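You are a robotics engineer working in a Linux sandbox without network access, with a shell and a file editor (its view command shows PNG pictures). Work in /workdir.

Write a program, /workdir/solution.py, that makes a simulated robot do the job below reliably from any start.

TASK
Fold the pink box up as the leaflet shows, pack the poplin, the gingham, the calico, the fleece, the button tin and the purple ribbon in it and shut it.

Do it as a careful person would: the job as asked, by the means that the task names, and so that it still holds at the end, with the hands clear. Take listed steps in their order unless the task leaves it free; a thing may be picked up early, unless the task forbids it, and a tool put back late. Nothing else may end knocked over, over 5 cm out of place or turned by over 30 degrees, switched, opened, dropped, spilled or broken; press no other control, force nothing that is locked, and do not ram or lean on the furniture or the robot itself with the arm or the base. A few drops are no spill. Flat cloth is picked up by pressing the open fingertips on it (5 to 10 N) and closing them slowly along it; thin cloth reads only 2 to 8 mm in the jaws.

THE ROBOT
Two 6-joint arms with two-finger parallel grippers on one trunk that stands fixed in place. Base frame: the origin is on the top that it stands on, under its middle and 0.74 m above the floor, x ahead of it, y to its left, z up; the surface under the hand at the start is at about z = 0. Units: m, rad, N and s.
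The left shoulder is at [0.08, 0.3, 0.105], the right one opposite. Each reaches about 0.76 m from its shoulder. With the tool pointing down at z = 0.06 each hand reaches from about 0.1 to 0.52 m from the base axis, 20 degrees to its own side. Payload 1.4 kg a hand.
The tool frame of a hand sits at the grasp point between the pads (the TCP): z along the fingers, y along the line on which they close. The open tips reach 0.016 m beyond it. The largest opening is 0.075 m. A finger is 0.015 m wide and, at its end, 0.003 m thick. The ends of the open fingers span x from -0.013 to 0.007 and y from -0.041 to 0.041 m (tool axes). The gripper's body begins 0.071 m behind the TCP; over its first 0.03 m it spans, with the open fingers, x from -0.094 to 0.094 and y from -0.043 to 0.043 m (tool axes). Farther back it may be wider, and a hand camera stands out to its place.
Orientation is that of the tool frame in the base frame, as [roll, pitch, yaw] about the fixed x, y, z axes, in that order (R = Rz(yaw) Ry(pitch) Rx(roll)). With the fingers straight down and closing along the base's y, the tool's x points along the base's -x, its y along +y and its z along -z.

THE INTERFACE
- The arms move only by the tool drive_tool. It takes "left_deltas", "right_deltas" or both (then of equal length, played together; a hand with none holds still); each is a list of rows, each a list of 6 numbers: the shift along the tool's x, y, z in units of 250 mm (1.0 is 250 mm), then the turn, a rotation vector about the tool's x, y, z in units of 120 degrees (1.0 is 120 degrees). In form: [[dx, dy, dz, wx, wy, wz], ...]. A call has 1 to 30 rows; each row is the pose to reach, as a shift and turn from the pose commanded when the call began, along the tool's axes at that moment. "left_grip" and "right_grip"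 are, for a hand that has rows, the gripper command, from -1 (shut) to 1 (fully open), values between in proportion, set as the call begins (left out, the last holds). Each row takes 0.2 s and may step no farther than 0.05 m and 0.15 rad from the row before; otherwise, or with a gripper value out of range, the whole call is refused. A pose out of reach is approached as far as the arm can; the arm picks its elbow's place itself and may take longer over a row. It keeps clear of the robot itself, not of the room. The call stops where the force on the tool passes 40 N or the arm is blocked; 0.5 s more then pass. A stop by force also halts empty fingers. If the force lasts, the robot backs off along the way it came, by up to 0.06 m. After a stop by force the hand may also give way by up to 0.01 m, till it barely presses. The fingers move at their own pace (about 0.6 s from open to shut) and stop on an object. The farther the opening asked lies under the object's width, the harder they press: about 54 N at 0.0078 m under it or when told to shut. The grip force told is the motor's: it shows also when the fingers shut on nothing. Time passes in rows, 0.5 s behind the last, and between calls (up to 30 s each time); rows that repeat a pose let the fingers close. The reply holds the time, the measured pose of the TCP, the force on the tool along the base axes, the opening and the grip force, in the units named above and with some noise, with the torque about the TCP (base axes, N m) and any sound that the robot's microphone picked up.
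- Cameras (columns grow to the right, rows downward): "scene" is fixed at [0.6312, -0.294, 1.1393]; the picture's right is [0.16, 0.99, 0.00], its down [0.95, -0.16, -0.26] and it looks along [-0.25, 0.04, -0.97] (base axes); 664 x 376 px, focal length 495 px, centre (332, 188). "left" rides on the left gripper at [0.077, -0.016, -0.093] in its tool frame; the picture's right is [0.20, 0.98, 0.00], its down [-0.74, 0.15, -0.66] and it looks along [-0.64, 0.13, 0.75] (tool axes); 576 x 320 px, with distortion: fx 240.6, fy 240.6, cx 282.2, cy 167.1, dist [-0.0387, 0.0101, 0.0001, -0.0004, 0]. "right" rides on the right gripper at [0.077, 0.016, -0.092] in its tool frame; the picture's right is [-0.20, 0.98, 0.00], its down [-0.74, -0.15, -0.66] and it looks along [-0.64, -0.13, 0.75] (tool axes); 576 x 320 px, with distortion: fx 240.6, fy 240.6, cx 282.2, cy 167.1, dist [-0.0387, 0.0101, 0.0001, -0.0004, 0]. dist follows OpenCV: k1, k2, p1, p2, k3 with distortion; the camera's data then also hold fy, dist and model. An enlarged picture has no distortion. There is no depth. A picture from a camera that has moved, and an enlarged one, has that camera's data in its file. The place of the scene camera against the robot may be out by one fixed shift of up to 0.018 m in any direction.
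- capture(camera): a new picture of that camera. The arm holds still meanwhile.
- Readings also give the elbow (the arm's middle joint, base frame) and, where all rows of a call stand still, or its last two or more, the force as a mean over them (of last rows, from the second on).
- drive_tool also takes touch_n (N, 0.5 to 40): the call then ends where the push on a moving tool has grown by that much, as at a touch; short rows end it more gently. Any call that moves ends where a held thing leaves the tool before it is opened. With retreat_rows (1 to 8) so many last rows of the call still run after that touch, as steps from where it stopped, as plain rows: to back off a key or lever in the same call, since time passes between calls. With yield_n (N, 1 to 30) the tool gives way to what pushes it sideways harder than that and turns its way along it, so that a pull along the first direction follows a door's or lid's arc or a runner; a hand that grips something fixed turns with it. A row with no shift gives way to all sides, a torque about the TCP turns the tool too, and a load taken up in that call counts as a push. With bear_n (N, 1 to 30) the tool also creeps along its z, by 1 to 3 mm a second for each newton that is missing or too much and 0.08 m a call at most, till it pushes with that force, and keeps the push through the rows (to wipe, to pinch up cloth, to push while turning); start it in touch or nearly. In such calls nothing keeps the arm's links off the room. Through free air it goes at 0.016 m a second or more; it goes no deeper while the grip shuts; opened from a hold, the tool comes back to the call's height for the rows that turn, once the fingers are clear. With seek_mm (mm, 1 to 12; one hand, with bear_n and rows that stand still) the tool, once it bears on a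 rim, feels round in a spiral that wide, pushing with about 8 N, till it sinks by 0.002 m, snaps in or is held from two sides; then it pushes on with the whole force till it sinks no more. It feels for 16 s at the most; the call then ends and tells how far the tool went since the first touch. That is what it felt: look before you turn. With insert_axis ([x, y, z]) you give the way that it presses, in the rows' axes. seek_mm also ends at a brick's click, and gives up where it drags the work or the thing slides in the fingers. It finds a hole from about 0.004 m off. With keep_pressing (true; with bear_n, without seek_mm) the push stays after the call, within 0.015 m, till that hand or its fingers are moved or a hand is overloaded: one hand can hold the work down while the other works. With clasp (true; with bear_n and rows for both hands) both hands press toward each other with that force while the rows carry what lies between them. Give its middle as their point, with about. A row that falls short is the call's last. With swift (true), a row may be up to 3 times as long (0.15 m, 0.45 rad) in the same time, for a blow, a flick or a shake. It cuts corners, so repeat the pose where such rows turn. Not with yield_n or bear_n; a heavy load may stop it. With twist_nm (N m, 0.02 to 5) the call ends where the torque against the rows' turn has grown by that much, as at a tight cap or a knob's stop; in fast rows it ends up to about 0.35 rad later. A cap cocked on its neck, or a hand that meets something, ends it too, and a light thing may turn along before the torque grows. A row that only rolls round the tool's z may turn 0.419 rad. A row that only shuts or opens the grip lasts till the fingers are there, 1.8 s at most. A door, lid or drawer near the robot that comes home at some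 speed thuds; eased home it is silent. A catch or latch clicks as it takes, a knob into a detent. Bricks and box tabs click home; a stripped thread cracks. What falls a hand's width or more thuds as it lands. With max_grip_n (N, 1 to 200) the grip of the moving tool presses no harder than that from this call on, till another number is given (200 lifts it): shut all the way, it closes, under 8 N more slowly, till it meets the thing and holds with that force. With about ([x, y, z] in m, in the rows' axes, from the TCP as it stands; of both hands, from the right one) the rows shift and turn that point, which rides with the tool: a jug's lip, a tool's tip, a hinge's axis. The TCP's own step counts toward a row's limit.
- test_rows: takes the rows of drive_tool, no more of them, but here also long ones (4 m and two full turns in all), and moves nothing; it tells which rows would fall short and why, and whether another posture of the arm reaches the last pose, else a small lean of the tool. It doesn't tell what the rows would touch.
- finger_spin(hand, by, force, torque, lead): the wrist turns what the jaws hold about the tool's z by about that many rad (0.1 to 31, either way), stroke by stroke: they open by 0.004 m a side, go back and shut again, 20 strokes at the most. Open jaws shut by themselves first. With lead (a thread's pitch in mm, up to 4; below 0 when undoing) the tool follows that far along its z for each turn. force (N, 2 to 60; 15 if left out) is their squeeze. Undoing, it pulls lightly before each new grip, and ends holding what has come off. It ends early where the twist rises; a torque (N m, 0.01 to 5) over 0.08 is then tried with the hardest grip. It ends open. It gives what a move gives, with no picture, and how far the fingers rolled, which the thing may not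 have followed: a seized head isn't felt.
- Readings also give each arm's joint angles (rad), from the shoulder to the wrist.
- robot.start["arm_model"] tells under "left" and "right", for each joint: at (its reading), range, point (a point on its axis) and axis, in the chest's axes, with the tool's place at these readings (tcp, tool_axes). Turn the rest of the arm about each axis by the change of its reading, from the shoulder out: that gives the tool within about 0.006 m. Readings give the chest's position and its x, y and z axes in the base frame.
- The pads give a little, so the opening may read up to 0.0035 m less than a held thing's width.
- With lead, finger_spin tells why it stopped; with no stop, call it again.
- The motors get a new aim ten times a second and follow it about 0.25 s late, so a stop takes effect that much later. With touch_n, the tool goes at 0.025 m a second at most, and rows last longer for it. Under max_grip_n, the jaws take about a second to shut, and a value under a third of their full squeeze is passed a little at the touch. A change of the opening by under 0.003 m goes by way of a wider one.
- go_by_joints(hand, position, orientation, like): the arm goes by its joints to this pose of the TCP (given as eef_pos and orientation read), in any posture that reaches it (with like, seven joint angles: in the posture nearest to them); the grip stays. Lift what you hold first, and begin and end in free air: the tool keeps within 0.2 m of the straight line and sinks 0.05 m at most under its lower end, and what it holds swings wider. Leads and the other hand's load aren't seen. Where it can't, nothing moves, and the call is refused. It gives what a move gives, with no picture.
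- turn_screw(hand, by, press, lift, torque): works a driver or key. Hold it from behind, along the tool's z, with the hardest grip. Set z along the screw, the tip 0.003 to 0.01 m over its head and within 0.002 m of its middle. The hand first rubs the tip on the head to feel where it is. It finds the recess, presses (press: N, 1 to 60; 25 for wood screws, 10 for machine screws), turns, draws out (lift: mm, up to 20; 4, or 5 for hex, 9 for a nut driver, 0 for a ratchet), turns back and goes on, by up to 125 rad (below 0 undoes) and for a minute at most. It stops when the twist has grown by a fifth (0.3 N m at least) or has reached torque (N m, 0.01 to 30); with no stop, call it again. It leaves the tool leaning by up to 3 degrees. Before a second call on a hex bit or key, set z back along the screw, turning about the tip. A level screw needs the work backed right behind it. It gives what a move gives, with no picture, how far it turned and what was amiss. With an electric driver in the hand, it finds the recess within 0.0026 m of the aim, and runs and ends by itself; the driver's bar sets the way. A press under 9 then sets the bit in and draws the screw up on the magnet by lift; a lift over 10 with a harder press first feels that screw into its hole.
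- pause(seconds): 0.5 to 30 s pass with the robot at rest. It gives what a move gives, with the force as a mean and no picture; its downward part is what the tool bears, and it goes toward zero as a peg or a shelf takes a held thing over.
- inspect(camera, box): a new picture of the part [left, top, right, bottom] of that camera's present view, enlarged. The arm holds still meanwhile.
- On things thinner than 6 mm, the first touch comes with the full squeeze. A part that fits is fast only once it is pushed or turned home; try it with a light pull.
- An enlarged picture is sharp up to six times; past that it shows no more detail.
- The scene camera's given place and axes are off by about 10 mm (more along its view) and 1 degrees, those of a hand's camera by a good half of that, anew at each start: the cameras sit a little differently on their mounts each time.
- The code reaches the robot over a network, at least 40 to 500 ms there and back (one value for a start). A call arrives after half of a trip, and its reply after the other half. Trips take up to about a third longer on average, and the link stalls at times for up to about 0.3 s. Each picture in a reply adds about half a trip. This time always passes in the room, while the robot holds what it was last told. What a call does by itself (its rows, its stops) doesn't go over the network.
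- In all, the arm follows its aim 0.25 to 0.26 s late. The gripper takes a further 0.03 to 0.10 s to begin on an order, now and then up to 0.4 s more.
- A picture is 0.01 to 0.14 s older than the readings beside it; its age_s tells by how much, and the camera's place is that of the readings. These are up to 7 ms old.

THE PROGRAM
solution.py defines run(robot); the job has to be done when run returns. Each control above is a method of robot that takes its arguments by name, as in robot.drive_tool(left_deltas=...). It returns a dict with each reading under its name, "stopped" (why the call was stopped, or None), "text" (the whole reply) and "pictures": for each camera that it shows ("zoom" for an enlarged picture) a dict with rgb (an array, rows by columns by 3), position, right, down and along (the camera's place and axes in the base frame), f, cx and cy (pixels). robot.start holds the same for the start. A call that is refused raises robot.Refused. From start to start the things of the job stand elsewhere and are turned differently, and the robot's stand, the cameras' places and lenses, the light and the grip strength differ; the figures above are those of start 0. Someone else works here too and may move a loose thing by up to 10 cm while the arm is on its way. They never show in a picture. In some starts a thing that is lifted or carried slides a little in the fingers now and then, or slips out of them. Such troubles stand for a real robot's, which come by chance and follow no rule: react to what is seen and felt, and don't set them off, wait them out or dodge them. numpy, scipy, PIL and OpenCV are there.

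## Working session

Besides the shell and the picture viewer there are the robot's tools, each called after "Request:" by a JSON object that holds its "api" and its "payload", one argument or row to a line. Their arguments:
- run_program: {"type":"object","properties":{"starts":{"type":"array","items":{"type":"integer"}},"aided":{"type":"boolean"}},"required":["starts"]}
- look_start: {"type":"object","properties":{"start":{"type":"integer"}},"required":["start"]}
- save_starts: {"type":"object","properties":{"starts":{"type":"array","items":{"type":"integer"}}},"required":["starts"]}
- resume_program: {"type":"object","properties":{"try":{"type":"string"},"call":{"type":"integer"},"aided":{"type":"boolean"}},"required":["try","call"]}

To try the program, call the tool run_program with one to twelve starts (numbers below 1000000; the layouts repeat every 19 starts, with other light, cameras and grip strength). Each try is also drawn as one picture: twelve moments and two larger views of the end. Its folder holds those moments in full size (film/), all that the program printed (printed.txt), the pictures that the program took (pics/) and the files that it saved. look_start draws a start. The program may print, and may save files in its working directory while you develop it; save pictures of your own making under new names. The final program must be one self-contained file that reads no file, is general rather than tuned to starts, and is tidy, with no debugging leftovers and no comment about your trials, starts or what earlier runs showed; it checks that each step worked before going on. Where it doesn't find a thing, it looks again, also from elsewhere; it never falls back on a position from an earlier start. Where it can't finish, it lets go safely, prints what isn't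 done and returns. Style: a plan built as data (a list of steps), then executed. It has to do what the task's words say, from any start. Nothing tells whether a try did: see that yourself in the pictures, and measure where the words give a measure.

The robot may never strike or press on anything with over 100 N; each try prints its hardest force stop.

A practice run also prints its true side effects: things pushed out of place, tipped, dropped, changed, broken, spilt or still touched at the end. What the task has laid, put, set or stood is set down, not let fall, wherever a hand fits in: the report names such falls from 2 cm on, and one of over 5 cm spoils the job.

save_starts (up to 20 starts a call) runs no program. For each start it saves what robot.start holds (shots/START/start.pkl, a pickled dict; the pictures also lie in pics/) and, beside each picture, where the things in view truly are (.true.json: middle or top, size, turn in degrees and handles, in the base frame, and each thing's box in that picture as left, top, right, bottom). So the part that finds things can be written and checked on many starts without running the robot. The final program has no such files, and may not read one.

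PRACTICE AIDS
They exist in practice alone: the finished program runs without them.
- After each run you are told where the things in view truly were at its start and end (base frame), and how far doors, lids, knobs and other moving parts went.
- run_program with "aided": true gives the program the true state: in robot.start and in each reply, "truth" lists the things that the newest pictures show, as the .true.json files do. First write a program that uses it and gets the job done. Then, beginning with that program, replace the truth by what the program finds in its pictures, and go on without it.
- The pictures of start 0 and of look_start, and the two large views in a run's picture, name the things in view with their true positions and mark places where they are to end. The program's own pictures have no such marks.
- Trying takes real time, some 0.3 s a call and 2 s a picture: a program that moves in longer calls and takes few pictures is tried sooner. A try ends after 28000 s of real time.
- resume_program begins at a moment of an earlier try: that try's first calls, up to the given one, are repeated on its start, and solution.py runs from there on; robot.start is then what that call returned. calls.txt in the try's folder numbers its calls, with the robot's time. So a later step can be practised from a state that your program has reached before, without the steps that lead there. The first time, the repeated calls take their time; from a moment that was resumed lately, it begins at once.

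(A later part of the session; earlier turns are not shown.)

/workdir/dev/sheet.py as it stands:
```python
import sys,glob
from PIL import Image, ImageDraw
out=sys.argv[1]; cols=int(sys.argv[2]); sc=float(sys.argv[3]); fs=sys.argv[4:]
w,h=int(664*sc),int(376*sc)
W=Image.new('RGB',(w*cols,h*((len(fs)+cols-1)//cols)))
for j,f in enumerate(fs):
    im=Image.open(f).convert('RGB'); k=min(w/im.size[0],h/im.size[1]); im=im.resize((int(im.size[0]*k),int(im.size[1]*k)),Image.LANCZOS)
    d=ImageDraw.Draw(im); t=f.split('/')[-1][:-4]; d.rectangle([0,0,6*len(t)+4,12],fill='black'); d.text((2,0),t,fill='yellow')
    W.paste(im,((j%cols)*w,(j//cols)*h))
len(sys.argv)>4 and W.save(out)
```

```bash
cd /workdir && cat src/j_job.py
```

```text
# ---------------------------------------------------------------- the job

SURE, LIKELY = 0.65, 0.45       # shares of the box's outline that the pictures confirm
ALIKE, FAINTLY = 0.33, 0.25     # how much like itself a thing has to look: anywhere, and where it is expected


def viewpoints(arm, target, above=80):
    """Poses from which the hand's camera looks at a point, from different sides."""
    for back, spin in itertools.product((0.1, 0.17, 0.04), (0, 45, -45, 90, -90)):
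        R = arm.facing(target, 5, spin)
        T = arm.within_reach(pose(target * LEVEL + back * unit(R[:, 0] * LEVEL) + Z * max(125, above + 16) * MM, R))
        if arm.slack(T) > 0.03 and apply(T, HAND_HULL)[:, 0].min() > min(0.16, target[0] - 0.07):
            yield T


class Job:
    """The steps of the work. Each looks at what is there, can be tried again, and checks its effect."""

    def __init__(self, robot):
        self.body = Body(robot)
        self.left, self.right = self.body.arms
        self.table = Table(self.right.foot)
        self.things = things_to_pack()
        self.box = None
        self.before = None      # the box as it was when it was last seen
        self.doubt = {}         # by how many degrees the creases that were worked since then may be off

    # ---- getting about

    @property
    def headroom(self):
        """The height (mm) above which a hand is clear of the box, however its creases have come to rest."""
        if not self.box:
            return 50
        boxes = [self.box.changed({name: self.box.angles[name] + k * spread for name, spread in self.doubt.items()})
                 for k in (-2, -1, 0, 1)]
        return max(25, *(box.rim()[:, 2].max() / MM for box in boxes + [self.before])) + 25

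    def other(self, arm):
        return self.left if arm is self.right else self.right

    def travel(self, arm, T, **options):
        self.body.travel(arm, T, self.headroom, **options)

    def park(self, arm):
        if not arm.parked:
            self.body.travel(arm, arm.parking, max(self.headroom, 90))

    def let_go(self):
        """Open the jaws a little, and draw the hands straight back."""
        for arm in self.body.arms:
            if not arm.parked and apply(arm.goal, TIP)[2] < self.headroom * MM:
                self.body.relax(arm)
                self.body.move(arm, [arm.now], gap=min(OPEN, arm.gap + 20), rest=3, max_grip_n=200)
                self.body.move(arm, [arm.within_reach(raised(arm.goal @ pose(mm(0, 0, -45)), 5))], step=15)

    def withdraw(self):
        self.let_go()
        for arm in self.body.arms:
            self.park(arm)

    def recover(self):
        self.let_go()
        if self.box:
            self.doubt = {name: 25 for name in self.doubt}
            self.look()

    # ---- looking

    def view(self, arm, T):
        self.travel(arm, T, gap=OPEN)
        return self.body.picture(arm)

    def calibrate(self):
        """Find the flat blank, fit the arms and the cameras to what they see of it, and map the table round it."""
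        body, left, right = self.body, self.left, self.right
        for arm in body.arms:
            arm.adopt(*arm.nominal)
            self.park(arm)
        hint = find_blank([body.picture()])
        tours = {right: [self.view(right, P) for P in calibration_poses(right, hint, 12)]}
        T = fit_arm_and_blank(right, tours[right], hint)
        self.park(right)
        tours[left] = [self.view(left, P) for P in calibration_poses(left, T, 10)]
        fit_arm(left, tours[left], T)
        self.park(left)
        scene = body.picture()
        place_camera(scene, T, (1, 0.3), (6, 4, 4), (25, 1.5))
        points = (vec(0.28, -0.62, 0), vec(0.48, -0.5, 0), vec(0.48, -0.15, 0), vec(0.28, -0.03, 0), T[:3, 3])
        views = [self.view(right, P) for point in points for P in itertools.islice(viewpoints(right, point, 130), 1)]
        blank, share = Box(T).fitted(views[-1:], {}, 20)
        if share < LIKELY or (apart(blank.T, T) > vec(7 * MM, 2)).any():
            raise Failed("the blank has been moved")
        for arm, pictures in tours.items():
            for picture in pictures:
                picture.camera = arm.true_pose(picture.joints) @ arm.mount
        body.scene_camera = scene.camera
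        self.box = self.before = Box(T)
        self.table.update(tours[right] + tours[left] + views + [scene, body.picture()], self.box)

    def look(self):
        """Find the box again, and how far the creases in doubt are folded; what is surprising, from more sides."""
        self.park(self.left)
        if self.box.angles["back wall"] > 10:
            self.doubt = {"back wall": 4, **self.doubt}
        views, box, share = [], None, 0
        for T in itertools.islice(viewpoints(self.right, self.box.T[:3, 3], self.headroom), 3):
            views.append(self.view(self.right, T))
            pictures = [self.body.picture()] + views
            box, share = self.box.fitted(pictures, self.doubt, 20)
            if share < SURE:
                guesses = [self.box, self.before, self.box.searched(pictures[:2]), self.before.searched(pictures[:2])]
                box, share = max((guess.fitted(pictures, self.doubt, 20) for guess in guesses), key=lambda fit: fit[1])
            if share >= SURE and all(abs(box.angles[name] - self.box.angles[name]) < 12 for name in self.doubt):
                break
        if share < LIKELY:
            raise Failed("the box is not to be seen as it should be")
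        self.box, self.before, self.doubt = box, box, {}

    def check_box(self, picture):
        """Make sure that the box has stayed where it was while a hand was on its way."""
        box, share = self.box.fitted([self.body.picture(), picture], {}, 15)
        shift, turn = apart(box.T, self.box.T)
        if shift > 7 * MM or turn > 3 or share < LIKELY / 2:
            raise Failed("the box has moved")

    def come_to_box(self, arm, T, gap):
        self.travel(arm, T, gap=gap)
        self.check_box(self.body.picture(arm))

    def expect(self, name, least):
        if self.box.angles[name] < least:
            self.doubt = {name: 15}
            raise Failed(f"the {name} stands at {self.box.angles[name]:.0f} degrees")

    # ---- moving the box

    def slide(self, way, spots=MIDDLE_SPOTS, spins=ANY_SPIN):
        arm = self.right
        poses = easiest(arm, slides(arm, way, spots, spins))
        self.come_to_box(arm, poses[0], OPEN)
        self.body.move(arm, poses[:-2], step=15, turn=5, rest=1)
        self.body.move(arm, poses[-2:])
        self.box = self.box.at(way[-1])
        self.look()

    def turn_blank(self, angle):
        """Shift the flat blank to where there is room for it, and turn it by a corner."""
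        def option(spot):
            way = swivel(self.box, spot, angle)
            shift, cost = self.table.clearing(map(Box, way), [apply(T, spot) for T in way])
            ways = slides(self.right, [shift @ T for T in way], [spot], LENGTHWISE)
            return cost + 5 * max(0, 0.15 - max(ease(self.right, poses) for poses in ways)), shift, spot

        for allowance in (0.012, 0.025, 0.025, np.inf):
            _, shift, spot = min(map(option, CORNER_SPOTS), key=lambda entry: entry[0])
            if norm(shift[:3, 3]) < allowance:
                return self.slide(swivel(self.box, spot, angle), [spot], LENGTHWISE)
            self.slide([self.box.T, shift @ self.box.T])

    def slide_to_edge(self):
        """Slide the flat blank till its front half hangs over the table's edge."""
        goal = self.table.clear_place(self.box.at(flat(self.table.edge, -0.33, 90)))
        for _ in range(16):
            miss, turn = (goal - self.box.T)[:3, 3], wrap(90 - yaw_of(self.box.T))
            if abs(turn) > (7 if norm(miss) < 0.06 else 4):
                self.turn_blank(np.clip(turn, -40, 40))
            elif abs(miss[0]) > 0.008 or abs(miss[1]) > 0.025:
                self.slide(self.table.way(self.box, pose(miss) @ self.box.T))
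            else:
                return
        raise Failed("the blank does not follow the fingertips")

    def pinch(self, arm, plan):
        body = self.body
        self.come_to_box(arm, plan.approach[0], plan.gap)
        body.move(arm, plan.approach[1:], step=15, rest=1)
        body.move(arm, plan.work[:1], gap=0, rest=4)
        if not 0.8 < arm.gap < 5:
            raise Failed("the jaws have missed the card")
        self.doubt = {name: 15 for name, angle in plan.result.angles.items() if angle != self.box.angles[name]}
        body.move(arm, plan.work[1:], step=25, turn=6, rest=1)
        if plan.dwell:
            body.wait(plan.dwell)
        if arm.gap < 0.8:
            raise Failed("the card has slipped from the jaws")
        self.box = plan.result
        body.move(arm, plan.back, step=25, rest=1)
        body.grip(arm, 22)
        body.move(arm, [arm.within_reach(T) for T in plan.retreat])

    def bring(self, station):
        """Carry the box to where the arms can do the next thing, unless it lies about there."""
        for _ in range(4):
            goal = self.table.clear_place(self.box.at(flat(*station)))
            shift, turn = apart(self.box.T, goal)
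            if shift < 0.02 and turn < 6:
                return
            way = self.table.way(self.box, goal, share=1 / (turn // 72 + 1))
            self.pinch(self.right, easiest(self.right, carries(self.right, self.box, way)))
            self.look()
        raise Failed("the box does not go where it is carried")

    # ---- folding

    def fold(self, name, least, planner, *arguments):
        """Fold a crease so far that it comes to rest at the least angle or more."""
        arm = self.left if name == "left wing" else self.right
        if self.box.angles[name] < least:
            plan = easiest(arm, planner(arm, self.box, *arguments))
            self.park(self.other(arm))
            self.pinch(arm, plan)
            self.look()
        self.expect(name, least)

    def follow(self, arm, strokes, step):
        self.come_to_box(arm, *strokes[0])
        for T, gap in strokes[1:]:
            self.body.brush(arm, T, gap, step=step, turn=4, rest=1)

    def roll(self):
        """Roll the front wall over the ears, and squeeze it till its tabs drop into their slots and hold it."""
        arm, body = self.right, self.body
        if self.box.angles["front wall"] >= 78:
            return
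        rolled = self.box.changed({**ROLLED, **dict.fromkeys(("left side", "right side", "left front ear", "right front ear"), 90)})
        self.follow(arm, easiest(arm, rolls(arm, self.box)).steps, step=8)
        self.box, self.before, self.doubt = rolled, rolled.changed(UNROLLED), {"front wall": 10}
        for gap in (0, 9, 0, 9.5, 0, 8.6, 0, 10) * 3:
            body.brush(arm, arm.now, gap, rest=10)
            thickness = arm.gap
            body.grip(arm, 14)
            if arm.squeeze < 1.2:
                break
        body.grip(arm, 22 if arm.squeeze < 1.2 else OPEN)
        body.move(arm, [raised(arm.goal, 50)], step=15)
        if not 6 < thickness < 12:
            raise Failed("the front wall does not lie round the ears")
        self.look()
        self.expect("front wall", 78)

    def seat_wall(self):
        """Press the rolled wall down till its top lies level."""
        arm, body = self.right, self.body
        above, *down, touch, clear = easiest(arm, presses(arm, apply(self.box.T, mm(0, -66, 42)), 22, self.box.T[:3, 0]))
        self.come_to_box(arm, above, OPEN)
        body.settle(arm, above)
        body.move(arm, down, step=6, rest=1)
        body.wait(6)
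        borne = abs(arm.lag(touch)[2]) < 10
        body.move(arm, [touch, clear], step=10)
        if not borne or body.clicks < 2:
            raise Failed("the front wall's tabs have not clicked home")
        self.look()

    # ---- packing

    def bearing(self, thing, picture, point):
        """The height of what a thing lies on: the box's floor or a cloth in it, the bare mat, or else the board."""
        local = apply(inv(self.box.T), point) / MM
        if (abs(local[:2]) < (100, 70)).all():
            under = [other.slot for other in self.things if other.slot and not other.round and other is not thing]
            return max([3] + [z + 16 for x, _, z in under if abs(x - local[0]) < 25]) * MM
        pixels = picture.project(np.array([point * LEVEL + rot(Z * a) @ mm(48, 0, 0) for a in range(0, 360, 10)]))[0]
        mat, lit = (sample(np.float32(mask), pixels).sum() for mask in (picture.mat, picture.rgb.max(2) > 100))
        return 0 if mat > 0.65 * lit else BOARD

    def sight(self, thing, picture, middle, reach, least=FAINTLY):
        """Note where a thing lies, if the picture shows it within reach of a point."""
        T, likeness = thing.seen_in(picture, middle, reach)
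        if likeness > least / 2:
            T, likeness = thing.seen_in(picture, vec(*T[:2, 3], self.bearing(thing, picture, T[:3, 3])), 0.025)
        on_cloth = any(other.found and not other.round and norm((other.T - T)[:2, 3]) < 0.036 for other in self.things)
        thing.found = likeness > least * (1.35 if thing.round and on_cloth else 1)
        if thing.found:
            thing.T = T

    def views_of(self, point, first, count):
        """Pictures of a point on the table, taken by a hand from different sides."""
        arm = self.left if point[1] > -0.05 else self.right
        for T in itertools.islice(viewpoints(arm, point, self.headroom), first, first + count):
            self.park(self.other(arm))
            yield self.view(arm, T)

    def find_things(self):
        """Look for the things whose place isn't known: where they were last, then all over the table."""
        def search(last):
            for picture in [] if last is None else self.views_of(last[:3, 3], 0, 3):
                yield picture, vec(*last[:2, 3], BOARD), 0.11, FAINTLY
            for view, y, x in itertools.product((0, 1, 2), (0.1, 0.23, -0.03, -0.17), (0.36, 0.24)):
                for picture in self.views_of(vec(x, y, 0), view, 1):
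                    yield picture, vec(x, y, BOARD), 0.15, FAINTLY if view == 2 else ALIKE

        views = search(next((thing.T for thing in self.things if not thing.found), None))
        while missing := [thing for thing in self.things if not thing.found]:
            view = next(views, None)
            if not view:
                raise Failed(f"the {missing[0].name} is nowhere to be seen")
            for thing in missing:
                self.sight(thing, *view)

    def ways_to_take(self, arm, thing, goal):
        rim = self.box.rim()
        others = np.vstack([other.rim() for other in self.things if other.name != thing.name])
        return transfers(arm, thing, goal, rim[rim[:, 2] > 0.03], others)

    def carrier(self, thing, goal):
        """The arm that takes a thing to a goal with the least lean of its hand, and that lean: 90 if neither can."""
        leans = [(arm, next((abs(way.lean) for way in self.ways_to_take(arm, thing, goal) if ease(arm, way) > 0.08), 90))
                 for arm in (self.right, self.left)]
        return min(leans, key=lambda pair: pair[1])

    def in_box(self, slot):
        return self.box.T @ pose(mm(*slot), rot(Z * 90))

    def pick(self, arm, thing, goal):
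        """Take hold of a thing where the hand's own camera sees it from right above."""
        body, expected = self.body, thing.T
        self.park(self.other(arm))
        picture = self.view(arm, easiest(arm, self.ways_to_take(arm, thing, goal)).carry[0])
        self.sight(thing, picture, expected[:3, 3], 0.11)
        if not thing.found or apart(expected, thing.T)[0] > 0.03:
            raise Failed(f"the {thing.name} is not where it was seen")
        plan = easiest(arm, self.ways_to_take(arm, thing, goal))
        self.travel(arm, plan.carry[0], gap=plan.gap, rest=1)
        body.settle(arm, plan.carry[0])
        thing.found = False
        body.move(arm, [plan.grasp], step=12, rest=1)
        if arm.lag(plan.grasp)[2] > 10:
            raise Failed(f"the fingers do not get down beside the {thing.name}")
        body.settle(arm, plan.grasp, 3, tries=1)
        body.grip(arm, 0, max_grip_n=25)
        if not 36 < arm.gap < 48:
            raise Failed(f"the jaws have missed the {thing.name}")
        return plan

    def set_down(self, arm, T, above):
        self.body.move(arm, [T], step=10, rest=1)
        self.body.grip(arm, 51, max_grip_n=200)
        self.body.move(arm, [above], step=15)

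    def transfer(self, arm, thing, goal):
        body = self.body
        plan = self.pick(arm, thing, goal)
        over, in_hand = plan.carry[-1], inv(plan.place) @ goal
        try:
            body.move(arm, plan.carry[:1], step=15, rest=1)
            body.move(arm, plan.carry[1:], step=25, rest=1)
            body.settle(arm, over, 2)
            picture = body.picture(arm)
            self.check_box(picture)
            held = (arm.now @ in_hand)[:3, 3]
            T, likeness = thing.seen_in(picture, held, 0.025)
            back = pose((held - T[:3, 3]) * (likeness > FAINTLY and norm(held - T[:3, 3]) > 5 * MM))
            body.move(arm, [back @ over])
            self.set_down(arm, back @ plan.place, over)
        except Slipped:
            thing.T = arm.now @ in_hand
            raise
        except Failed:
            body.move(arm, [raised(arm.goal, (over - arm.goal)[2, 3] / MM), plan.carry[0]], step=25, rest=1)
            self.set_down(arm, plan.grasp, plan.carry[0])
            raise
        thing.T = goal
        body.grip(arm, OPEN)
        self.sight(thing, body.picture(arm), goal[:3, 3], 0.06)
        self.find_things()
        if apart(goal, thing.T)[0] > 0.012:
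            raise Failed(f"the {thing.name} does not lie where it was put")

    def pass_on(self, thing, goal):
        """Put a thing on the bare mat, at a place from which a hand can take it on to a goal."""
        places = [flat(x, y, yaw) for x in np.arange(0.2, 0.42, 0.04) for y in np.arange(-0.1, 0.2, 0.04) for yaw in (0, 60, 120)]
        for place in sorted(places, key=lambda place: apart(place, goal)[0]):
            others = np.vstack([self.box.rim()] + [other.T[:3, 3] for other in self.things])
            if min(self.table.room_at(place[None, :3, 3])[0] + 0.025, norm((others - place[:3, 3]) * LEVEL).min()) > 0.07:
                arm, lean = self.carrier(thing, place)
                if lean < 90 and self.carrier(replace(thing, T=place), goal)[1] < 30:
                    return self.transfer(arm, thing, place)
        raise Failed(f"the {thing.name} is out of reach")

    def pack(self, name):
        thing = next(thing for thing in self.things if thing.name == name)
        self.find_things()
        lean = functools.cache(lambda i, slot: self.carrier(self.things[i], self.in_box(slot))[1])
        rest = range(self.things.index(thing), len(self.things))
        slot = min(layouts(self.things), key=lambda slots: sum(lean(i, slots[i]) ** 2 for i in rest))[rest[0]]
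        goal = self.in_box(slot)
        if lean(rest[0], slot) == 90:
            self.pass_on(thing, goal)
        self.transfer(self.carrier(thing, goal)[0], thing, goal)
        thing.T, thing.slot = goal, slot

    # ---- shutting the lid

    def swing_lid(self, cage):
        """The left hand holds the tray down while the right one brings the lid over it."""
        body, left, right = self.body, self.left, self.right
        swing, hold = easiest(right, swings(right, self.box, cage), 0.06), easiest(left, holds(left, self.box), 0.06)
        self.come_to_box(right, swing[0], OPEN)
        self.come_to_box(left, hold[0], 50)
        body.move(left, hold[1:], step=12, rest=1)
        self.doubt = {"back wall": 12, "lid": 20, "left wing": 15, "right wing": 15}
        body.move(right, swing[1:], step=12, rest=1)
        body.move(left, [hold[1], hold[0], moved_along(self.box, hold[0], -130, 0, 10)], step=15)

    def tuck_wings(self):
        """With the jaws astride the lid's side edges, the hands press the wings in and lower the lid."""
        body, left = self.body, self.left
        if self.box.lid_angle > 135:
            return
        self.doubt = {"back wall": 8, "lid": 3, "left wing": 8, "right wing": 8}
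        self.look()
        cage = [easiest(arm, cages(arm, self.box), 0.06) for arm in body.arms]
        self.swing_lid(cage[1])
        above, *down = cage[0].approach
        body.move(left, left.swing_to(left.goal, moved_along(self.box, above, -80, 0, 0)) + [above], gap=OPEN, step=20)
        body.settle(left, above)
        body.move(left, down, step=10)
        for row, aims in zip(zip(cage[0].squeeze, cage[1].squeeze), zip(cage[0].aims, cage[1].aims)):
            body.move_together(body.arms, [row], step=5, turn=2, rest=1)
            for arm, T in zip(body.arms, aims):
                arm.correct(T, 0.5)
        body.move_together(body.arms, zip(cage[0].lowering, cage[1].lowering), step=5, turn=2, rest=1)
        body.move_together(body.arms, zip(cage[0].retreat, cage[1].retreat), step=10)
        self.box = self.box.changed({"back wall": 88, "lid": 65, "left wing": 87, "right wing": 87})
        self.look()
        self.expect("lid", 135 - self.box.angles["back wall"])

    def shut(self):
        """Draw the flap in behind the front wall, and press the lid home."""
        arm, body = self.right, self.body
        self.tuck_wings()
        *tuck, (pressed, _), (home, _), (above, _) = easiest(arm, flap_tucks(arm, self.box)).steps
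        self.doubt = {"back wall": 5, "lid": 12}
        self.follow(arm, tuck, step=5)
        if arm.lag(home)[2] > 8:
            raise Failed("the lid does not go down")
        body.move(arm, [pressed], step=6, rest=1)
        body.wait(20)
        body.move(arm, [home, above], step=10)
        self.box = self.box.changed(dict.fromkeys(("back wall", "lid", "flap"), 90))
        self.look()
        self.expect("back wall", 84)
        self.expect("lid", 176 - self.box.angles["back wall"])
```

```bash
cd /workdir && cat dev/harness.py dev/mk.sh dev/st.sh dev/seg.sh dev/off.py dev/ed.py
```

```text
import builtins, pickle, glob, os, traceback, sys
np.set_printoptions(precision=2,suppress=True,linewidth=220)
def log(*a):
    with open('log.txt','a') as f: builtins.print(*[round(float(x),2) if isinstance(x,(float,np.floating)) else x for x in a],file=f)
AB={'left side':'LS','right side':'RS','left front ear':'LFE','right front ear':'RFE','front wall':'FW','wall top':'WT','inner wall':'IW','left back ear':'LBE','right back ear':'RBE','back wall':'BW','lid':'LID','left wing':'LW','right wing':'RW','flap':'FL'}
TN={'left wing':'left lid wing','right wing':'right lid wing','flap':'lid flap'}
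class Spy:
    n=0; truth={}; fresh=set(); job=None; k=0
    def __init__(s,robot): s.r=robot; s.start=robot.start; s.Refused=robot.Refused
    def __getattr__(s,k):
        def f(**kw):
            r=getattr(s.r,k)(**kw); Spy.n+=1
            if k=='drive_tool': Spy.fresh=set()
            if r.get('truth'): Spy.truth={**Spy.truth,**{t['name']:t for t in r['truth']}}; Spy.fresh|={t['name'] for t in r['truth']}
            if r.get('stopped'): log('STOP',Spy.n,r['stopped'][:150])
            for l in r['text'].split('\n'):
                if 'out of reach' in l or 'sound' in l or 'click' in l or 'thud' in l: log('NOTE',Spy.n,l[:200])
            return r
        return f
def tang(n):
    k='pink box '+TN.get(n,n); return Spy.truth[k]['now'] if k in Spy.fresh else None
def tr():
    t=Spy.truth.get('pink box'); s='T[%.0f %.0f %s %s]'%(t['centre'][0]*1e3,t['centre'][1]*1e3,t['yaw'],t['tilt']) if t and 'pink box' in Spy.fresh else ''
    return s+''.join(' %s%.0f'%(a,tang(n)) for n,a in AB.items() if tang(n) is not None and abs(tang(n))>1.5)
def est(b,names=AB):
    return 'E[%.0f %.0f %.1f]'%(*b.T[:2,3]*1e3,yaw_of(b.T))+''.join(' %s%.0f'%(AB[n],b.angles[n]) for n in names)
v1=lambda v:'('+' '.join('%.0f'%x for x in v)+')'
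def show(arm,tag='',T=None):
    B=Spy.job.box.T if Spy.job.box else np.eye(4); T=arm.goal if T is None else T
    log('   .',Spy.n,tag,arm.side[0],'tip',v1(apply(inv(B)@arm.now,TIP)*1e3),'lag',v1(B[:3,:3].T@arm.lag(T)),'F',v1(B[:3,:3].T@arm.force),'gap %.1f/%.1f'%(arm.gap,arm.squeeze),tr())
def draw(box,pic,tag=''):
    im=np.ascontiguousarray(np.clip(pic.rgb,0,255).astype(np.uint8)[...,::-1]); fr=box.frames()
    for n,p in PANELS.items():
        c=in_front(pic.camera,apply(fr[n],p.outline))
        if len(c)>2: cv2.polylines(im,[np.int32(16*pic.project(c)[0])],True,(255,0,0),1,cv2.LINE_AA,4)
    return im
def pack_pic(p): return dict(rgb=np.clip(p.rgb+.5,0,255).astype(np.uint8),f=p.f,cx=p.centre[0]+.5,cy=p.centre[1]+.5,position=p.camera[:3,3],right=p.camera[:3,0],down=p.camera[:3,1],along=p.camera[:3,2])
def caller(k=2): return sys._getframe(k).f_code.co_name
_fitted=Box.fitted
def _fit(self,pictures,doubt,moved):
    b,share=_fitted(self,pictures,doubt,moved); c=caller(); log(' fit' if c!='check_box' else '  chk',Spy.n,'%.2f'%share,'d%.0f/%.1f'%(apart(b.T,self.T)[0]*1e3,apart(b.T,self.T)[1]),est(b,doubt),'|',tr())
    for i,p in enumerate(pictures): cv2.imwrite('fit_%04d_%d.jpg'%(Spy.n,i),draw(b,p))
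    pickle.dump(dict(T=self.T,angles=self.angles,doubt=doubt,moved=moved,by=c,pics=[pack_pic(p) for p in pictures],truth={n:tang(n) for n in AB},things={k:Spy.truth[k] for k in Spy.fresh},out=(b.T,b.angles)),open('fit_%04d.pkl'%Spy.n,'wb'))
    return b,share
Box.fitted=_fit
_mt=Body.move_together
def _move(self,arms,way,*a,**k):
    c=caller(); c=caller(3) if c=='move' else c
    try: _mt(self,arms,way,*a,**k)
    finally:
        if c!='travel':
            if c in globals().get('WATCH',()): self.robot.capture(camera='scene'); self.robot.capture(camera=arms[0].side)
            for arm in arms: show(arm,c)
Body.move_together=_move
_fa=fit_arm
def fit_arm(arm,pictures,T):
    f=_fa(arm,pictures,T); log(' cal',arm.side,(len(f.fun)-22)//6,np.round(f.x,1),'rms %.2f'%np.sqrt(np.mean(f.fun**2))); return f
_up=Table.update
def _update(self,pictures,box):
    pickle.dump(dict(pics=[pack_pic(p) for p in pictures],T=box.T,angles=box.angles,things=Spy.truth),open('table_%04d.pkl'%Spy.n,'wb'))
    _up(self,pictures,box); log(' edge %.3f'%self.edge); cv2.imwrite('map_%04d.png'%Spy.n,np.dstack([self.bare*255,(self.clearance>0)*255,(self.clearance>.02)*128]).astype(np.uint8).transpose(1,0,2))
Table.update=_update
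_si=Thing.seen_in
def _seen(self,picture,middle,reach):
    T,l=_si(self,picture,middle,reach); t=Spy.truth.get(self.name)
    log('  see' if np.max(reach)<.03 else '   .see',Spy.n,self.name,'%.2f'%l,v1(T[:3,3]*1e3),'%.0f'%yaw_of(T),'d',v1((T[:3,3]-middle)[:2]*1e3),'| T',t and (v1(vec(*t['centre'])*1e3),t['yaw'],t['tilt']))
    pickle.dump((self.name,pack_pic(picture),middle,reach,T,l,t),open('see_%04d_%s.pkl'%(Spy.n,self.name[:3]),'wb')); return T,l
Thing.seen_in=_seen
_fi=Failed.__init__
def _failed(self,*a): _fi(self,*a); log('FAILED',Spy.n,caller(),*a)
Failed.__init__=_failed
_ez=easiest
def easiest(arm,ways,*a):
    n=[0]
    def count():
        for w in ways: n[0]+=1; yield w
    w=_ez(arm,count(),*a); log('  way',getattr(ways,'__name__',''),arm.side,n[0],'%.2f'%ease(arm,w)); return w
def why(arm,Ts): log('# why',[(round(float(arm.slack(T)),2),int(np.argmin(np.minimum(arm.joints(T)-JOINT_LOW,JOINT_HIGH-arm.joints(T))))+1) for T in Ts])
def checkpoint(job,i,name):
    robot=job.body.robot; r=robot.pause(seconds=0.5); job.body.robot=None
    pickle.dump((i,Spy.n,Spy.truth,flatten(job)),open('state_%s_%s.pkl'%(r['clock'],r['right_eef_pos'][0]),'wb')); job.body.robot=robot
    log('==',i,name,'call',Spy.n,'t',r['clock'])
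def flatten(job):
    d={k:v for k,v in job.__dict__.items() if k not in('body','left','right','box','table','before','things')}; d['things']=[(t.T,t.slot) for t in job.things]
    return d,job.left.__dict__,job.right.__dict__,job.box.__dict__,{k:v for k,v in job.body.__dict__.items() if k not in('left','right','arms','robot')},{k:v for k,v in job.table.__dict__.items() if k!='cells'}
def restore(robot):
    fs=sorted(glob.glob('/workdir/runs/*/state_*.pkl'),key=lambda f:(abs(float(f.split('state_')[1].split('_')[0])-robot.start['clock'])+100*abs(float(f[:-4].split('_')[-1])-robot.start['right_eef_pos'][0]),-os.path.getmtime(f)))
    log('resumed',fs[0][14:],robot.start['clock']); return unflatten(fs[0],robot)
def unflatten(f,robot=None):
    i,Spy.n,Spy.truth,(d,l,r,b,bd,tb)=pickle.load(open(f,'rb'))
    def mk(c,d): o=c.__new__(c); o.__dict__.update(d); return o
    job=mk(Job,d); job.left,job.right,job.box,job.body=mk(Arm,l),mk(Arm,r),mk(Box,b),mk(Body,bd); job.table=Table(job.right.foot); job.table.__dict__.update(tb)
    job.before=job.box; job.doubt={}; job.things=things_to_pack()
    for t,(T,sl) in zip(job.things,d.get('things',())): t.T,t.slot,t.found=T,sl,T is not None
    job.body.robot=robot; job.body.left,job.body.right=job.body.arms=job.left,job.right
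    return job,i+1
def run(robot):
    robot=Spy(robot)
    job,first=restore(robot) if robot.start.get('clock',0)>1 else (Job(robot),0)
    Spy.job=job
    try:
        for i,step in enumerate(PLAN[:globals().get('LAST',99)+1]):
            if i>=(globals().get('FIRST') or first if first else 0):
                carry_out(job,*step[1:])
                checkpoint(job,i,step[0])
    except Exception: log('Trace',' < '.join('%s:%s'%(f.name,f.lineno) for f in traceback.extract_tb(sys.exc_info()[2])[:0:-1]),traceback.format_exc().splitlines()[-1])
_co=Arm.correct
def _corr(self,T,share):
    if caller()!='settle': log('   . aim',self.side[0],v1(Spy.job.box.T[:3,:3].T@self.lag(T)))
    _co(self,T,share)
Arm.correct=_corr
#!/bin/bash
cd /workdir; cat src/[a-y]_*.py dev/harness.py $@ > solution.py; python3 -m py_compile solution.py
#!/bin/bash
# st.sh run: failures and last checkpoint of each start
cd /workdir; for d in $(ls -d runs/$1*); do echo "$d: $(grep '^==' $d/log.txt | tail -1)"; awk '/^==/{s=$2+1} /^(FAILED|Trace|STOP)|thud/{print "  ["s+0"] "$0}' $d/log.txt | cut -c1-170 | uniq | tail -${2:-12}; done
#!/bin/bash
# seg.sh run start step [strip]
awk -v a="== $(($3-1)) " -v b="== $3 " 'BEGIN{p=('$3'==0)} index($0,a)==1{p=1} p{print} index($0,b)==1{p=0}' /workdir/runs/$1_start$2/log.txt | grep -v '  way\|^STOP.*left the tool\|FAILED.*slipped' | sed "s/ \(${4:-XX}\)-\?[0-9]*//g" | cut -c1-170
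exec(open('/workdir/dev/load.py').read())
import os
_h=open('/workdir/dev/harness.py').read(); exec(_h[:_h.index('_fitted=Box.fitted')]); exec(_h[_h.index('def why'):_h.index('def run(')])
def log(*a): print(*a)
def state(run,call):
    f=[f for f in glob.glob(f'/workdir/runs/{run}*/state_*.pkl') if pickle.load(open(f,'rb'))[1]==call][0]; return unflatten(f)[0]
def why(arm,Ts):
    o=[]
    for T in Ts:
        q=arm.joints(T); m=np.minimum(q-JOINT_LOW,JOINT_HIGH-q); s=arm.slack(T); o.append((round(float(s),2),'post' if s<m.min()-1e-9 else 'J%d'%(m.argmin()+1),len(o)))
    return min(o)
exec(open('/workdir/dev/clash.py').read())
def sub(f,a,b):
    import glob; f=glob.glob('/workdir/src/'+f+'_*.py')[0] if len(f)==1 else f
    s=open(f).read(); assert s.count(a)==1,(f,a,s.count(a)); open(f,'w').write(s.replace(a,b))
def cut(f,a,b,new):
    import glob; f=glob.glob('/workdir/src/'+f+'_*.py')[0] if len(f)==1 else f
    s=open(f).read(); assert s.count(a)==1,(f,a); i=s.index(a); j=s.index(b,i) if b else len(s); open(f,'w').write(s[:i]+new+s[j:])
```

```bash
cd /workdir && dev/seg.sh 095 47 24 'LS\|RS\|LFE\|RFE\|LBE\|RBE\|FW\|WT\|IW' | head -40; grep -n "out of reach" runs/095_start47/log.txt | head -3; sed -n 1700,1706p solution.py
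```

```text
== 23 pack the purple ribbon call 883 t 1941.3
 fit 888 0.90 d2/0.8 E[312 -259 -95.5] BW43 LID3 LW51 RW52 | T[320 -261 -95.0 0] LID19 LW46 FL86
  chk 892 0.85 d1/0.0 E[311 -260 -95.5] | T[320 -261 -95.0 0] BW30 LID19 LW46 RW49 FL86
  chk 897 0.82 d1/0.4 E[311 -258 -95.9] | T[320 -261 -95.0 0] LID19 RW49 FL86
   . 898 swing_lid l tip (-63 -55 39) lag (10 7 25) F (3 0 5) gap 50.0/0.0 T[320 -261 -95.0 0] LID19 RW49 FL86
   . 900 swing_lid r tip (90 -7 94) lag (-0 9 3) F (1 2 1) gap 74.8/0.2 T[320 -261 -95.0 0] LW46 RW49 FL86
NOTE 901 left hand out of reach, approached as far as the arm can: row 6 (row 6: the arm would meet the other arm; short by 0.006 m and 0.0 rad)
FAILED 901 move_together a move was cut short (out of reach)
   . 901 swing_lid l tip (-62 -67 68) lag (0 0 0) F (-0 1 -0) gap 50.0/0.0 T[320 -261 -95.0 0] LID48 LW46 RW49 FL86
   . 902 let_go l tip (-62 -66 70) lag (0 0 2) F (-1 0 -0) gap 69.9/0.0 T[320 -261 -95.0 0] LID48 LW46 RW49 FL86
   . 903 let_go l tip (-61 -89 118) lag (1 0 6) F (-2 0 -1) gap 69.9/0.1 T[320 -261 -95.0 0] LID48 LW46 RW49 FL86
   . 904 let_go r tip (89 -4 94) lag (-1 3 -0) F (0 0 0) gap 74.6/0.3 T[320 -261 -95.0 0] LID47 LW46 RW49 FL86
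   . 905 let_go r tip (102 -9 141) lag (-2 2 0) F (-1 -0 -0) gap 74.6/0.3 T[316 -263 -98.0 0] LID38 LW46 RW49 FL86
 fit 911 0.95 d5/2.8 E[307 -260 -98.3] BW44 LID26 LW51 RW51 | T[316 -263 -98.0 0] LID24 LW46 FL86
 fit 916 0.94 d5/2.6 E[307 -261 -98.1] BW44 LID27 LW51 RW53 | T[316 -263 -98.0 0] BW46 LID24 RW49 FL86
 fit 920 0.95 d5/2.6 E[307 -261 -98.1] BW44 LID26 LW50 RW53 | T[316 -263 -98.0 0] BW46 LID24 RW49 FL86
  chk 924 0.87 d1/0.3 E[308 -260 -98.4] | T[316 -263 -98.0 0] BW46 LID24 LW46
   . 925 pinch r tip (-104 0 20) lag (-1 0 2) F (0 0 0) gap 29.8/0.1 T[316 -263 -98.0 0] BW46 LID24 LW46
   . 926 pinch r tip (-104 -0 19) lag (-1 -0 1) F (0 -1 0) gap 2.0/58.6 T[316 -261 -98.0 2] BW46 LID24 LW46
   . 927 pinch r tip (-105 -7 20) lag (-2 1 -3) F (-1 0 -1) gap 2.0/58.7 T[320 -260 -92.0 1] BW46 LID24 LW46
   . 928 pinch r tip (-105 2 18) lag (-2 2 1) F (-0 1 3) gap 2.0/59.2 T[321 -260 -92.0 1] BW46 LID24 LW46
   . 929 grip r tip (-103 1 18) lag (-0 1 0) F (-0 1 0) gap 22.1/0.2 T[321 -260 -92.0 0] BW46 LID24 LW46
   . 930 pinch r tip (-105 -0 59) lag (0 -0 -2) F (-1 2 -1) gap 22.1/0.0 T[321 -260 -92.0 0] BW46 LID24 LW46
 fit 934 0.94 d3/0.5 E[313 -258 -92.5] BW43 | T[321 -260 -92.0 0] LID24 LW46 FL86
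 fit 938 0.94 d1/0.2 E[312 -257 -92.4] BW44 LID26 LW51 RW50 | T[321 -260 -92.0 0] LID24 LW46 FL86
  chk 942 0.92 d1/0.2 E[312 -258 -92.1] | T[321 -260 -92.0 0] BW46 LID24 LW46 RW49 FL86
  chk 947 0.82 d1/0.3 E[313 -258 -92.1] | T[321 -260 -92.0 0] LID24 RW49 FL86
NOTE 948 left hand out of reach, approached as far as the arm can: row 2 (row 2: the arm would meet the other arm; short by 0.005 m and 0.0 rad)
FAILED 948 move_together a move was cut short (out of reach)
   . 948 swing_lid l tip (-61 -63 69) lag (0 0 0) F (4 -0 1) gap 50.0/0.1 T[321 -260 -92.0 0] LID24 RW49 FL86
   . 949 let_go l tip (-61 -63 68) lag (0 -0 -0) F (-0 -0 -0) gap 69.9/0.0 T[321 -260 -92.0 0] LID24 RW49 FL86
   . 950 let_go l tip (-63 -84 111) lag (-1 2 -1) F (-6 -1 -2) gap 69.9/0.1 T[321 -260 -92.0 0] LID24 RW49 FL86
   . 951 let_go r tip (102 170 186) lag (0 1 1) F (-1 -2 -1) gap 75.0/0.0 T[321 -260 -92.0 0] LID24 RW49 FL86
   . 952 let_go r tip (110 151 227) lag (-0 1 -2) F (-2 -4 -3) gap 75.0/0.0 T[321 -260 -92.0 0] LID24 RW49 FL86
 fit 958 0.95 d0/0.0 E[313 -257 -92.4] BW44 | T[321 -260 -92.0 0] LID24 LW46 FL86
 fit 962 0.94 d0/0.1 E[313 -257 -92.4] BW44 LID25 LW52 RW51 | T[321 -260 -92.0 0] LID24 LW46 FL86
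  chk 966 0.92 d1/0.3 E[312 -258 -92.1] | T[321 -260 -92.0 0] BW46 LID24 LW46 RW49 FL86
  chk 971 0.87 d0/0.0 E[313 -257 -92.5] | T[321 -260 -92.0 0] LID24 RW49 FL86
NOTE 972 left hand out of reach, approached as far as the arm can: row 1 (row 1: the arm would meet the other arm; short by 0.004 m and 0.0 rad)
FAILED 972 move_together a move was cut short (out of reach)
572:NOTE 901 left hand out of reach, approached as far as the arm can: row 6 (row 6: the arm would meet the other arm; short by 0.006 m and 0.0 rad)
573:FAILED 901 move_together a move was cut short (out of reach)
598:NOTE 948 left hand out of reach, approached as far as the arm can: row 2 (row 2: the arm would meet the other arm; short by 0.005 m and 0.0 rad)
        body, left, right = self.body, self.left, self.right
        swing, hold = easiest(right, swings(right, self.box, cage), 0.06), easiest(left, holds(left, self.box), 0.06)
        self.come_to_box(right, swing[0], OPEN)
        self.come_to_box(left, hold[0], 50)
        body.move(left, hold[1:], step=12, rest=1)
        self.doubt = {"back wall": 12, "lid": 20, "left wing": 15, "right wing": 15}
        body.move(right, swing[1:], step=12, rest=1)
```

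```bash
cd /workdir && dev/seg.sh 095 49 4 | tail -20; dev/seg.sh 095 49 5 | head -40
```

```text
== 3 fold the left side up call 214 t 441.5
== 4 fold the right side up call 215 t 442.8
== 4 fold the right side up call 215 t 442.8
  chk 219 0.59 d1/0.2 E[411 -336 89.6] | T[417 -331 90.0 0] LS89 LFE-13 LBE-14
   . 220 pinch r tip (-104 1 20) lag (-2 1 3) F (0 1 0) gap 30.4/0.1 T[417 -331 90.0 0] LS89 LFE-13 LBE-14
   . 221 pinch r tip (-103 1 20) lag (-1 1 2) F (-0 0 1) gap 2.2/50.7 T[417 -332 90.0 0] LS86 LFE-13 LBE-14
   . 222 pinch r tip (-97 -45 23) lag (0 -0 0) F (-0 -0 -1) gap 2.2/50.1 T[388 -357 137.0 1] LS85 LFE-13 LBE-14
   . 223 pinch r tip (-103 -0 20) lag (0 -0 2) F (-1 -1 2) gap 2.2/50.0 T[388 -357 137.0 0] LS86 LFE-13 LBE-14
   . 224 grip r tip (-102 0 17) lag (1 0 -0) F (-1 -0 0) gap 22.0/0.2 T[388 -357 137.0 0] LS86 LFE-13 LBE-14
   . 225 pinch r tip (-105 -0 63) lag (1 -0 1) F (4 3 -1) gap 22.0/0.1 T[388 -357 137.0 0] LS86 LFE-13 LBE-14
 fit 229 0.68 d4/0.9 E[384 -359 136.5] | T[388 -357 137.0 0] RS66 LBE-14
  chk 233 0.50 d8/1.1 E[378 -354 135.4] | T[388 -357 137.0 0] LS86 LFE-13 LBE-14
FAILED 233 check_box the box has moved
   . 234 let_go r tip (-106 0 61) lag (-0 -0 -0) F (-1 -0 0) gap 49.5/0.0 T[388 -357 137.0 0] LS86 LFE-13 LBE-14
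   . 235 let_go r tip (-108 -0 109) lag (0 -1 -2) F (3 1 -1) gap 49.5/0.0 T[388 -357 137.0 0] LS86 LFE-13 LBE-14
 fit 239 0.64 d0/0.1 E[384 -360 136.6] | T[388 -357 137.0 0] LS86 RS66
 fit 239 0.64 d0/0.1 E[384 -360 136.6] | T[388 -357 137.0 0] LS86 RS66
 fit 239 0.64 d0/0.1 E[384 -360 136.6] | T[388 -357 137.0 0] LS86 RS66
 fit 239 0.64 d0/0.1 E[384 -360 136.6] | T[388 -357 137.0 0] LS86 RS66
 fit 239 0.64 d0/0.1 E[384 -360 136.6] | T[388 -357 137.0 0] LS86 RS66
 fit 243 0.65 d1/0.1 E[384 -360 136.5] | T[388 -357 137.0 0] LS86 RS66
 fit 243 0.65 d1/0.1 E[384 -360 136.5] | T[388 -357 137.0 0] LS86 RS66
 fit 243 0.65 d1/0.1 E[384 -360 136.5] | T[388 -357 137.0 0] LS86 RS66
 fit 243 0.65 d1/0.1 E[384 -360 136.5] | T[388 -357 137.0 0] LS86 RS66
 fit 243 0.65 d1/0.1 E[384 -360 136.5] | T[388 -357 137.0 0] LS86 RS66
 fit 247 0.60 d1/0.1 E[385 -360 136.4] | T[388 -357 137.0 0] LS86 RS66 LBE-14
 fit 247 0.60 d1/0.1 E[385 -360 136.4] | T[388 -357 137.0 0] LS86 RS66 LBE-14
 fit 247 0.60 d1/0.1 E[385 -360 136.4] | T[388 -357 137.0 0] LS86 RS66 LBE-14
 fit 247 0.60 d1/0.1 E[385 -360 136.4] | T[388 -357 137.0 0] LS86 RS66 LBE-14
 fit 247 0.60 d1/0.1 E[385 -360 136.4] | T[388 -357 137.0 0] LS86 RS66 LBE-14
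  chk 252 0.48 d9/0.5 E[378 -354 135.9] | T[388 -357 137.0 0] LS86 LFE-13 LBE-14
FAILED 252 check_box the box has moved
   . 253 let_go r tip (-105 -1 61) lag (0 -1 -2) F (1 0 -1) gap 49.5/0.2 T[388 -357 137.0 0] LS86 LFE-13 LBE-14
   . 254 let_go r tip (-109 -3 110) lag (-0 -3 -3) F (-3 -1 0) gap 49.5/0.1 T[388 -357 137.0 0] LS86 LFE-13 LBE-14
 fit 258 0.65 d1/0.1 E[384 -359 136.5] | T[388 -357 137.0 0] LS86 RS66
  chk 262 0.48 d8/1.6 E[378 -355 138.1] | T[388 -357 137.0 0] LS86 LFE-13 LBE-14
FAILED 262 check_box the box has moved
   . 263 let_go r tip (-104 -0 62) lag (1 -0 -1) F (-0 0 0) gap 49.9/0.3 T[388 -357 137.0 0] LS86 LFE-13 LBE-14
   . 264 let_go r tip (-108 0 111) lag (-0 0 -2) F (4 1 -2) gap 49.9/0.0 T[388 -357 137.0 0] LS86 LFE-13 LBE-14
 fit 268 0.65 d0/0.1 E[384 -360 136.6] | T[388 -357 137.0 0] LS86 RS66
  chk 272 0.51 d8/1.0 E[378 -355 135.6] | T[388 -357 137.0 0] LS86 LFE-13 LBE-14
FAILED 272 check_box the box has moved
```

```bash
cd /workdir && dev/seg.sh 095 49 2 | tail -12; dev/seg.sh 095 49 3 | head -30; ls runs/095_start49/fit_01[6-9]*jpg runs/095_start49/fit_02[0-3]*jpg
```

```text
   . 159 pinch r tip (91 -40 18) lag (-3 -0 2) F (1 3 1) gap 2.2/50.0 T[540 -325 91.0 1] LS66 RS116
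   . 161 pinch r tip (106 -41 18) lag (-0 -1 2) F (-1 1 -0) gap 2.2/50.1 T[539 -326 90.0 1] RS70
   . 162 grip r tip (106 -41 18) lag (-1 -1 1) F (0 0 0) gap 22.0/0.0 T[539 -326 90.0 1] RS66
   . 163 pinch r tip (120 -39 54) lag (-1 1 -0) F (-2 5 -1) gap 22.0/0.0 T[539 -326 90.0 1] RS66
 fit 167 0.72 d3/0.3 E[534 -330 90.0] RS97 | T[539 -326 90.0 1] LS66 RS66
 fit 171 0.60 d3/0.4 E[534 -330 89.9] RS81 | T[539 -326 90.0 1] RS66
 fit 171 0.60 d3/0.4 E[534 -330 89.9] RS81 | T[539 -326 90.0 1] RS66
 fit 171 0.54 d2/0.2 E[534 -329 90.1] RS-16 | T[539 -326 90.0 1] RS66
 fit 171 0.60 d3/0.4 E[534 -330 89.9] RS81 | T[539 -326 90.0 1] RS66
 fit 171 0.54 d2/0.2 E[534 -329 90.1] RS-16 | T[539 -326 90.0 1] RS66
 fit 175 0.67 d3/0.5 E[534 -330 89.9] RS95 | T[539 -326 90.0 1] LS66 RS66
== 2 lift the right side call 176 t 349.6
== 2 lift the right side call 176 t 349.6
  chk 180 0.62 d1/0.0 E[533 -330 89.9] | T[539 -326 90.0 1] RS66
   . 181 pinch r tip (103 -0 15) lag (1 -0 -2) F (0 3 0) gap 30.1/0.1 T[539 -326 90.0 1] RS66
   . 182 pinch r tip (102 -1 17) lag (-1 -1 -1) F (0 -1 0) gap 2.2/50.0 T[540 -326 90.0 0] RS86
   . 183 pinch r tip (101 124 21) lag (-1 -1 -2) F (-0 2 -1) gap 2.2/50.0 T[416 -328 90.0 1] RS85
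   . 184 pinch r tip (102 -1 19) lag (-1 -1 2) F (0 -1 0) gap 2.2/49.7 T[417 -328 90.0 1] RS85
   . 185 grip r tip (102 -1 19) lag (-1 -1 2) F (0 0 0) gap 22.0/0.3 T[417 -329 90.0 0] RS70
   . 186 pinch r tip (104 1 59) lag (-2 1 -2) F (-1 -0 -1) gap 22.0/0.0 T[416 -332 90.0 0] RS66
 fit 190 0.63 d6/0.2 E[411 -335 89.8] | T[416 -332 90.0 0] LS66 RS66
 fit 190 0.63 d6/0.2 E[411 -335 89.8] | T[416 -332 90.0 0] LS66 RS66
 fit 190 0.28 d80/0.0 E[455 -335 89.9] | T[416 -332 90.0 0] LS66 RS66
 fit 190 0.63 d6/0.2 E[411 -335 89.8] | T[416 -332 90.0 0] LS66 RS66
 fit 190 0.63 d6/0.1 E[411 -335 89.8] | T[416 -332 90.0 0] LS66 RS66
 fit 194 0.62 d6/0.4 E[412 -335 89.6] | T[416 -332 90.0 0] RS66
 fit 194 0.62 d6/0.4 E[412 -335 89.6] | T[416 -332 90.0 0] RS66
 fit 194 0.27 d73/0.3 E[462 -336 89.6] | T[416 -332 90.0 0] RS66
 fit 194 0.62 d6/0.4 E[412 -335 89.6] | T[416 -332 90.0 0] RS66
 fit 194 0.62 d6/0.3 E[412 -335 89.6] | T[416 -332 90.0 0] RS66
 fit 198 0.61 d6/0.4 E[412 -336 89.6] | T[416 -332 90.0 0] LS66 RS66
 fit 198 0.61 d6/0.4 E[412 -336 89.6] | T[416 -332 90.0 0] LS66 RS66
 fit 198 0.28 d68/0.1 E[467 -336 89.8] | T[416 -332 90.0 0] LS66 RS66
 fit 198 0.61 d6/0.4 E[412 -336 89.6] | T[416 -332 90.0 0] LS66 RS66
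 fit 198 0.61 d6/0.2 E[412 -336 89.6] | T[416 -332 90.0 0] LS66 RS66
  chk 202 0.63 d1/0.1 E[411 -335 89.6] | T[416 -332 90.0 0] LS66
   . 203 pinch r tip (-111 2 18) lag (-3 2 -2) F (-1 -0 0) gap 30.1/0.0 T[416 -332 90.0 0] LS66
   . 204 pinch r tip (-108 2 19) lag (1 2 2) F (-0 0 1) gap 2.2/50.0 T[416 -332 90.0 0] LS68
   . 205 pinch r tip (-84 -1 17) lag (-1 -1 11) F (1 -2 4) gap 3.3/50.0 T[418 -331 90.0 1] LS143 LFE-12 LBE-12
   . 207 pinch r tip (-101 1 21) lag (-0 1 1) F (-0 -1 0) gap 2.2/49.8 T[417 -331 90.0 0] LS92 LFE-13 LBE-14
   . 208 grip r tip (-101 1 21) lag (0 1 1) F (1 1 -0) gap 22.0/0.0 T[417 -331 90.0 0] LS89 LFE-13 LBE-14
   . 209 pinch r tip (-101 1 54) lag (-1 1 -3) F (1 2 -2) gap 22.0/0.0 T[417 -331 90.0 0] LS89 LFE-13 LBE-14
runs/095_start49/fit_0167_0.jpg
runs/095_start49/fit_0167_1.jpg
runs/095_start49/fit_0171_0.jpg
runs/095_start49/fit_0171_1.jpg
runs/095_start49/fit_0171_2.jpg
runs/095_start49/fit_0175_0.jpg
runs/095_start49/fit_0175_1.jpg
runs/095_start49/fit_0175_2.jpg
runs/095_start49/fit_0175_3.jpg
runs/095_start49/fit_0180_0.jpg
runs/095_start49/fit_0180_1.jpg
runs/095_start49/fit_0190_0.jpg
runs/095_start49/fit_0190_1.jpg
runs/095_start49/fit_0194_0.jpg
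runs/095_start49/fit_0194_1.jpg
runs/095_start49/fit_0194_2.jpg
runs/095_start49/fit_0198_0.jpg
runs/095_start49/fit_0198_1.jpg
runs/095_start49/fit_0198_2.jpg
runs/095_start49/fit_0198_3.jpg
runs/095_start49/fit_0202_0.jpg
runs/095_start49/fit_0202_1.jpg
runs/095_start49/fit_0213_0.jpg
runs/095_start49/fit_0213_1.jpg
runs/095_start49/fit_0219_0.jpg
runs/095_start49/fit_0219_1.jpg
runs/095_start49/fit_0229_0.jpg
runs/095_start49/fit_0229_1.jpg
runs/095_start49/fit_0233_0.jpg
runs/095_start49/fit_0233_1.jpg
runs/095_start49/fit_0239_0.jpg
runs/095_start49/fit_0239_1.jpg
```

```bash
cd /workdir && R=runs/095_start49; python3 dev/sheet.py /tmp/a.png 2 1 $R/fit_0175_0.jpg $R/fit_0175_1.jpg $R/fit_0175_2.jpg $R/fit_0175_3.jpg $R/fit_0233_0.jpg $R/fit_0233_1.jpg; cat dev/t7.py dev/t9.py dev/load.py; cat /tmp/r.py
```

```text
# evaluate look fits offline: t7.py variant
exec(open('/workdir/dev/load.py').read())
cv2.setNumThreads(1)
V=sys.argv[1]
def pic(d):
    p=Picture(d)
    if V!='0':
        white=p.rgb.min(2)>225
        other={'a':-1,'b':-.25,'c':0}[V[0]]
        p.evidence=np.float32(np.where(p.pink,1,np.where(p.green,-1,np.where(white,0,other)))*(1-p.hidden))
    return p
out=[]
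for f in sorted(glob.glob('/workdir/runs/08[46]*/fit_*.pkl')):
    d=pickle.load(open(f,'rb'))
    if d['by'] not in('look','<genexpr>') or not d['doubt']: continue
    if all(d['truth'][n] is None for n in d['doubt']) or list(d['doubt'])==['back wall']: continue
    b,sh=Box(d['T'],d['angles']).fitted([pic(p) for p in d['pics']],d['doubt'],d['moved'])
    for n in d['doubt']:
        if d['truth'][n] is not None: out.append((f[14:-4],n,d['angles'][n],b.angles[n],d['truth'][n],sh))
pickle.dump(out,open(f'/tmp/t7_{V}.pkl','wb'))
exec(open('/workdir/dev/t8.py').read().split('ims=[]')[0])
ims=[]
for run,side,n in (('51','right',12),('41','left',9),('47','left',9),('27','scene',1)):
    fs=sorted(glob.glob(f'runs/086_start{run}/pics/*.png'),key=lambda f:int(os.path.basename(f).split('_')[0]))[3:]
    ps=[P(f) for f in fs if side in f][:n]
    ev=sum(p.mapped(1.0*p.pink-2.0*p.green) for p in ps); T=find_blank(ps); print(run,T[:2,3],yaw_of(T))
    im=np.dstack([np.clip(128+ev/abs(ev).max()*200,0,255)]*3).astype(np.uint8)
    for pn in PANELS.values(): cv2.polylines(im,[np.int32((apply(T,pn.outline)[:,:2]-MAP_CORNER)/MAP_CELL)],True,(0,0,255))
    ims.append(cv2.resize(im.transpose(1,0,2)[50:250,30:300],None,fx=1.6,fy=1.6))
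    if side=='scene': p=ps[0]; o=p.rgb[...,::-1].copy(); o[p.hidden>0]*=(1,.5,.5); sc=cv2.resize(o.astype(np.uint8),(864,489))
cv2.imwrite('/tmp/a.png',np.vstack([np.hstack(ims[:2]),np.hstack(ims[2:]),sc]))
import glob,pickle,json,time,sys
for _f in sorted(glob.glob('/workdir/src/[a-y]_*.py')): exec(compile(open(_f).read(),_f,'exec'))
np.set_printoptions(precision=2,suppress=True,linewidth=200)
import pickle,numpy as np
for V in '0abc':
    o=pickle.load(open(f'/tmp/t7_{V}.pkl','rb')); o=[r for r in o if abs(r[2]-r[4])<25]
    print(V,len(o))
    for n in sorted({r[1] for r in o}):
        e=np.array([r[3]-r[4] for r in o if r[1]==n]); print('  %s %.1f±%.1f[%.0f,%.0f]'%(n,np.median(e),e.std(),e.min(),e.max()),end='')
    print(); print([(r[0],r[1],int(r[2]),int(r[3]),int(r[4])) for r in o if abs(r[3]-r[4])>11])
```

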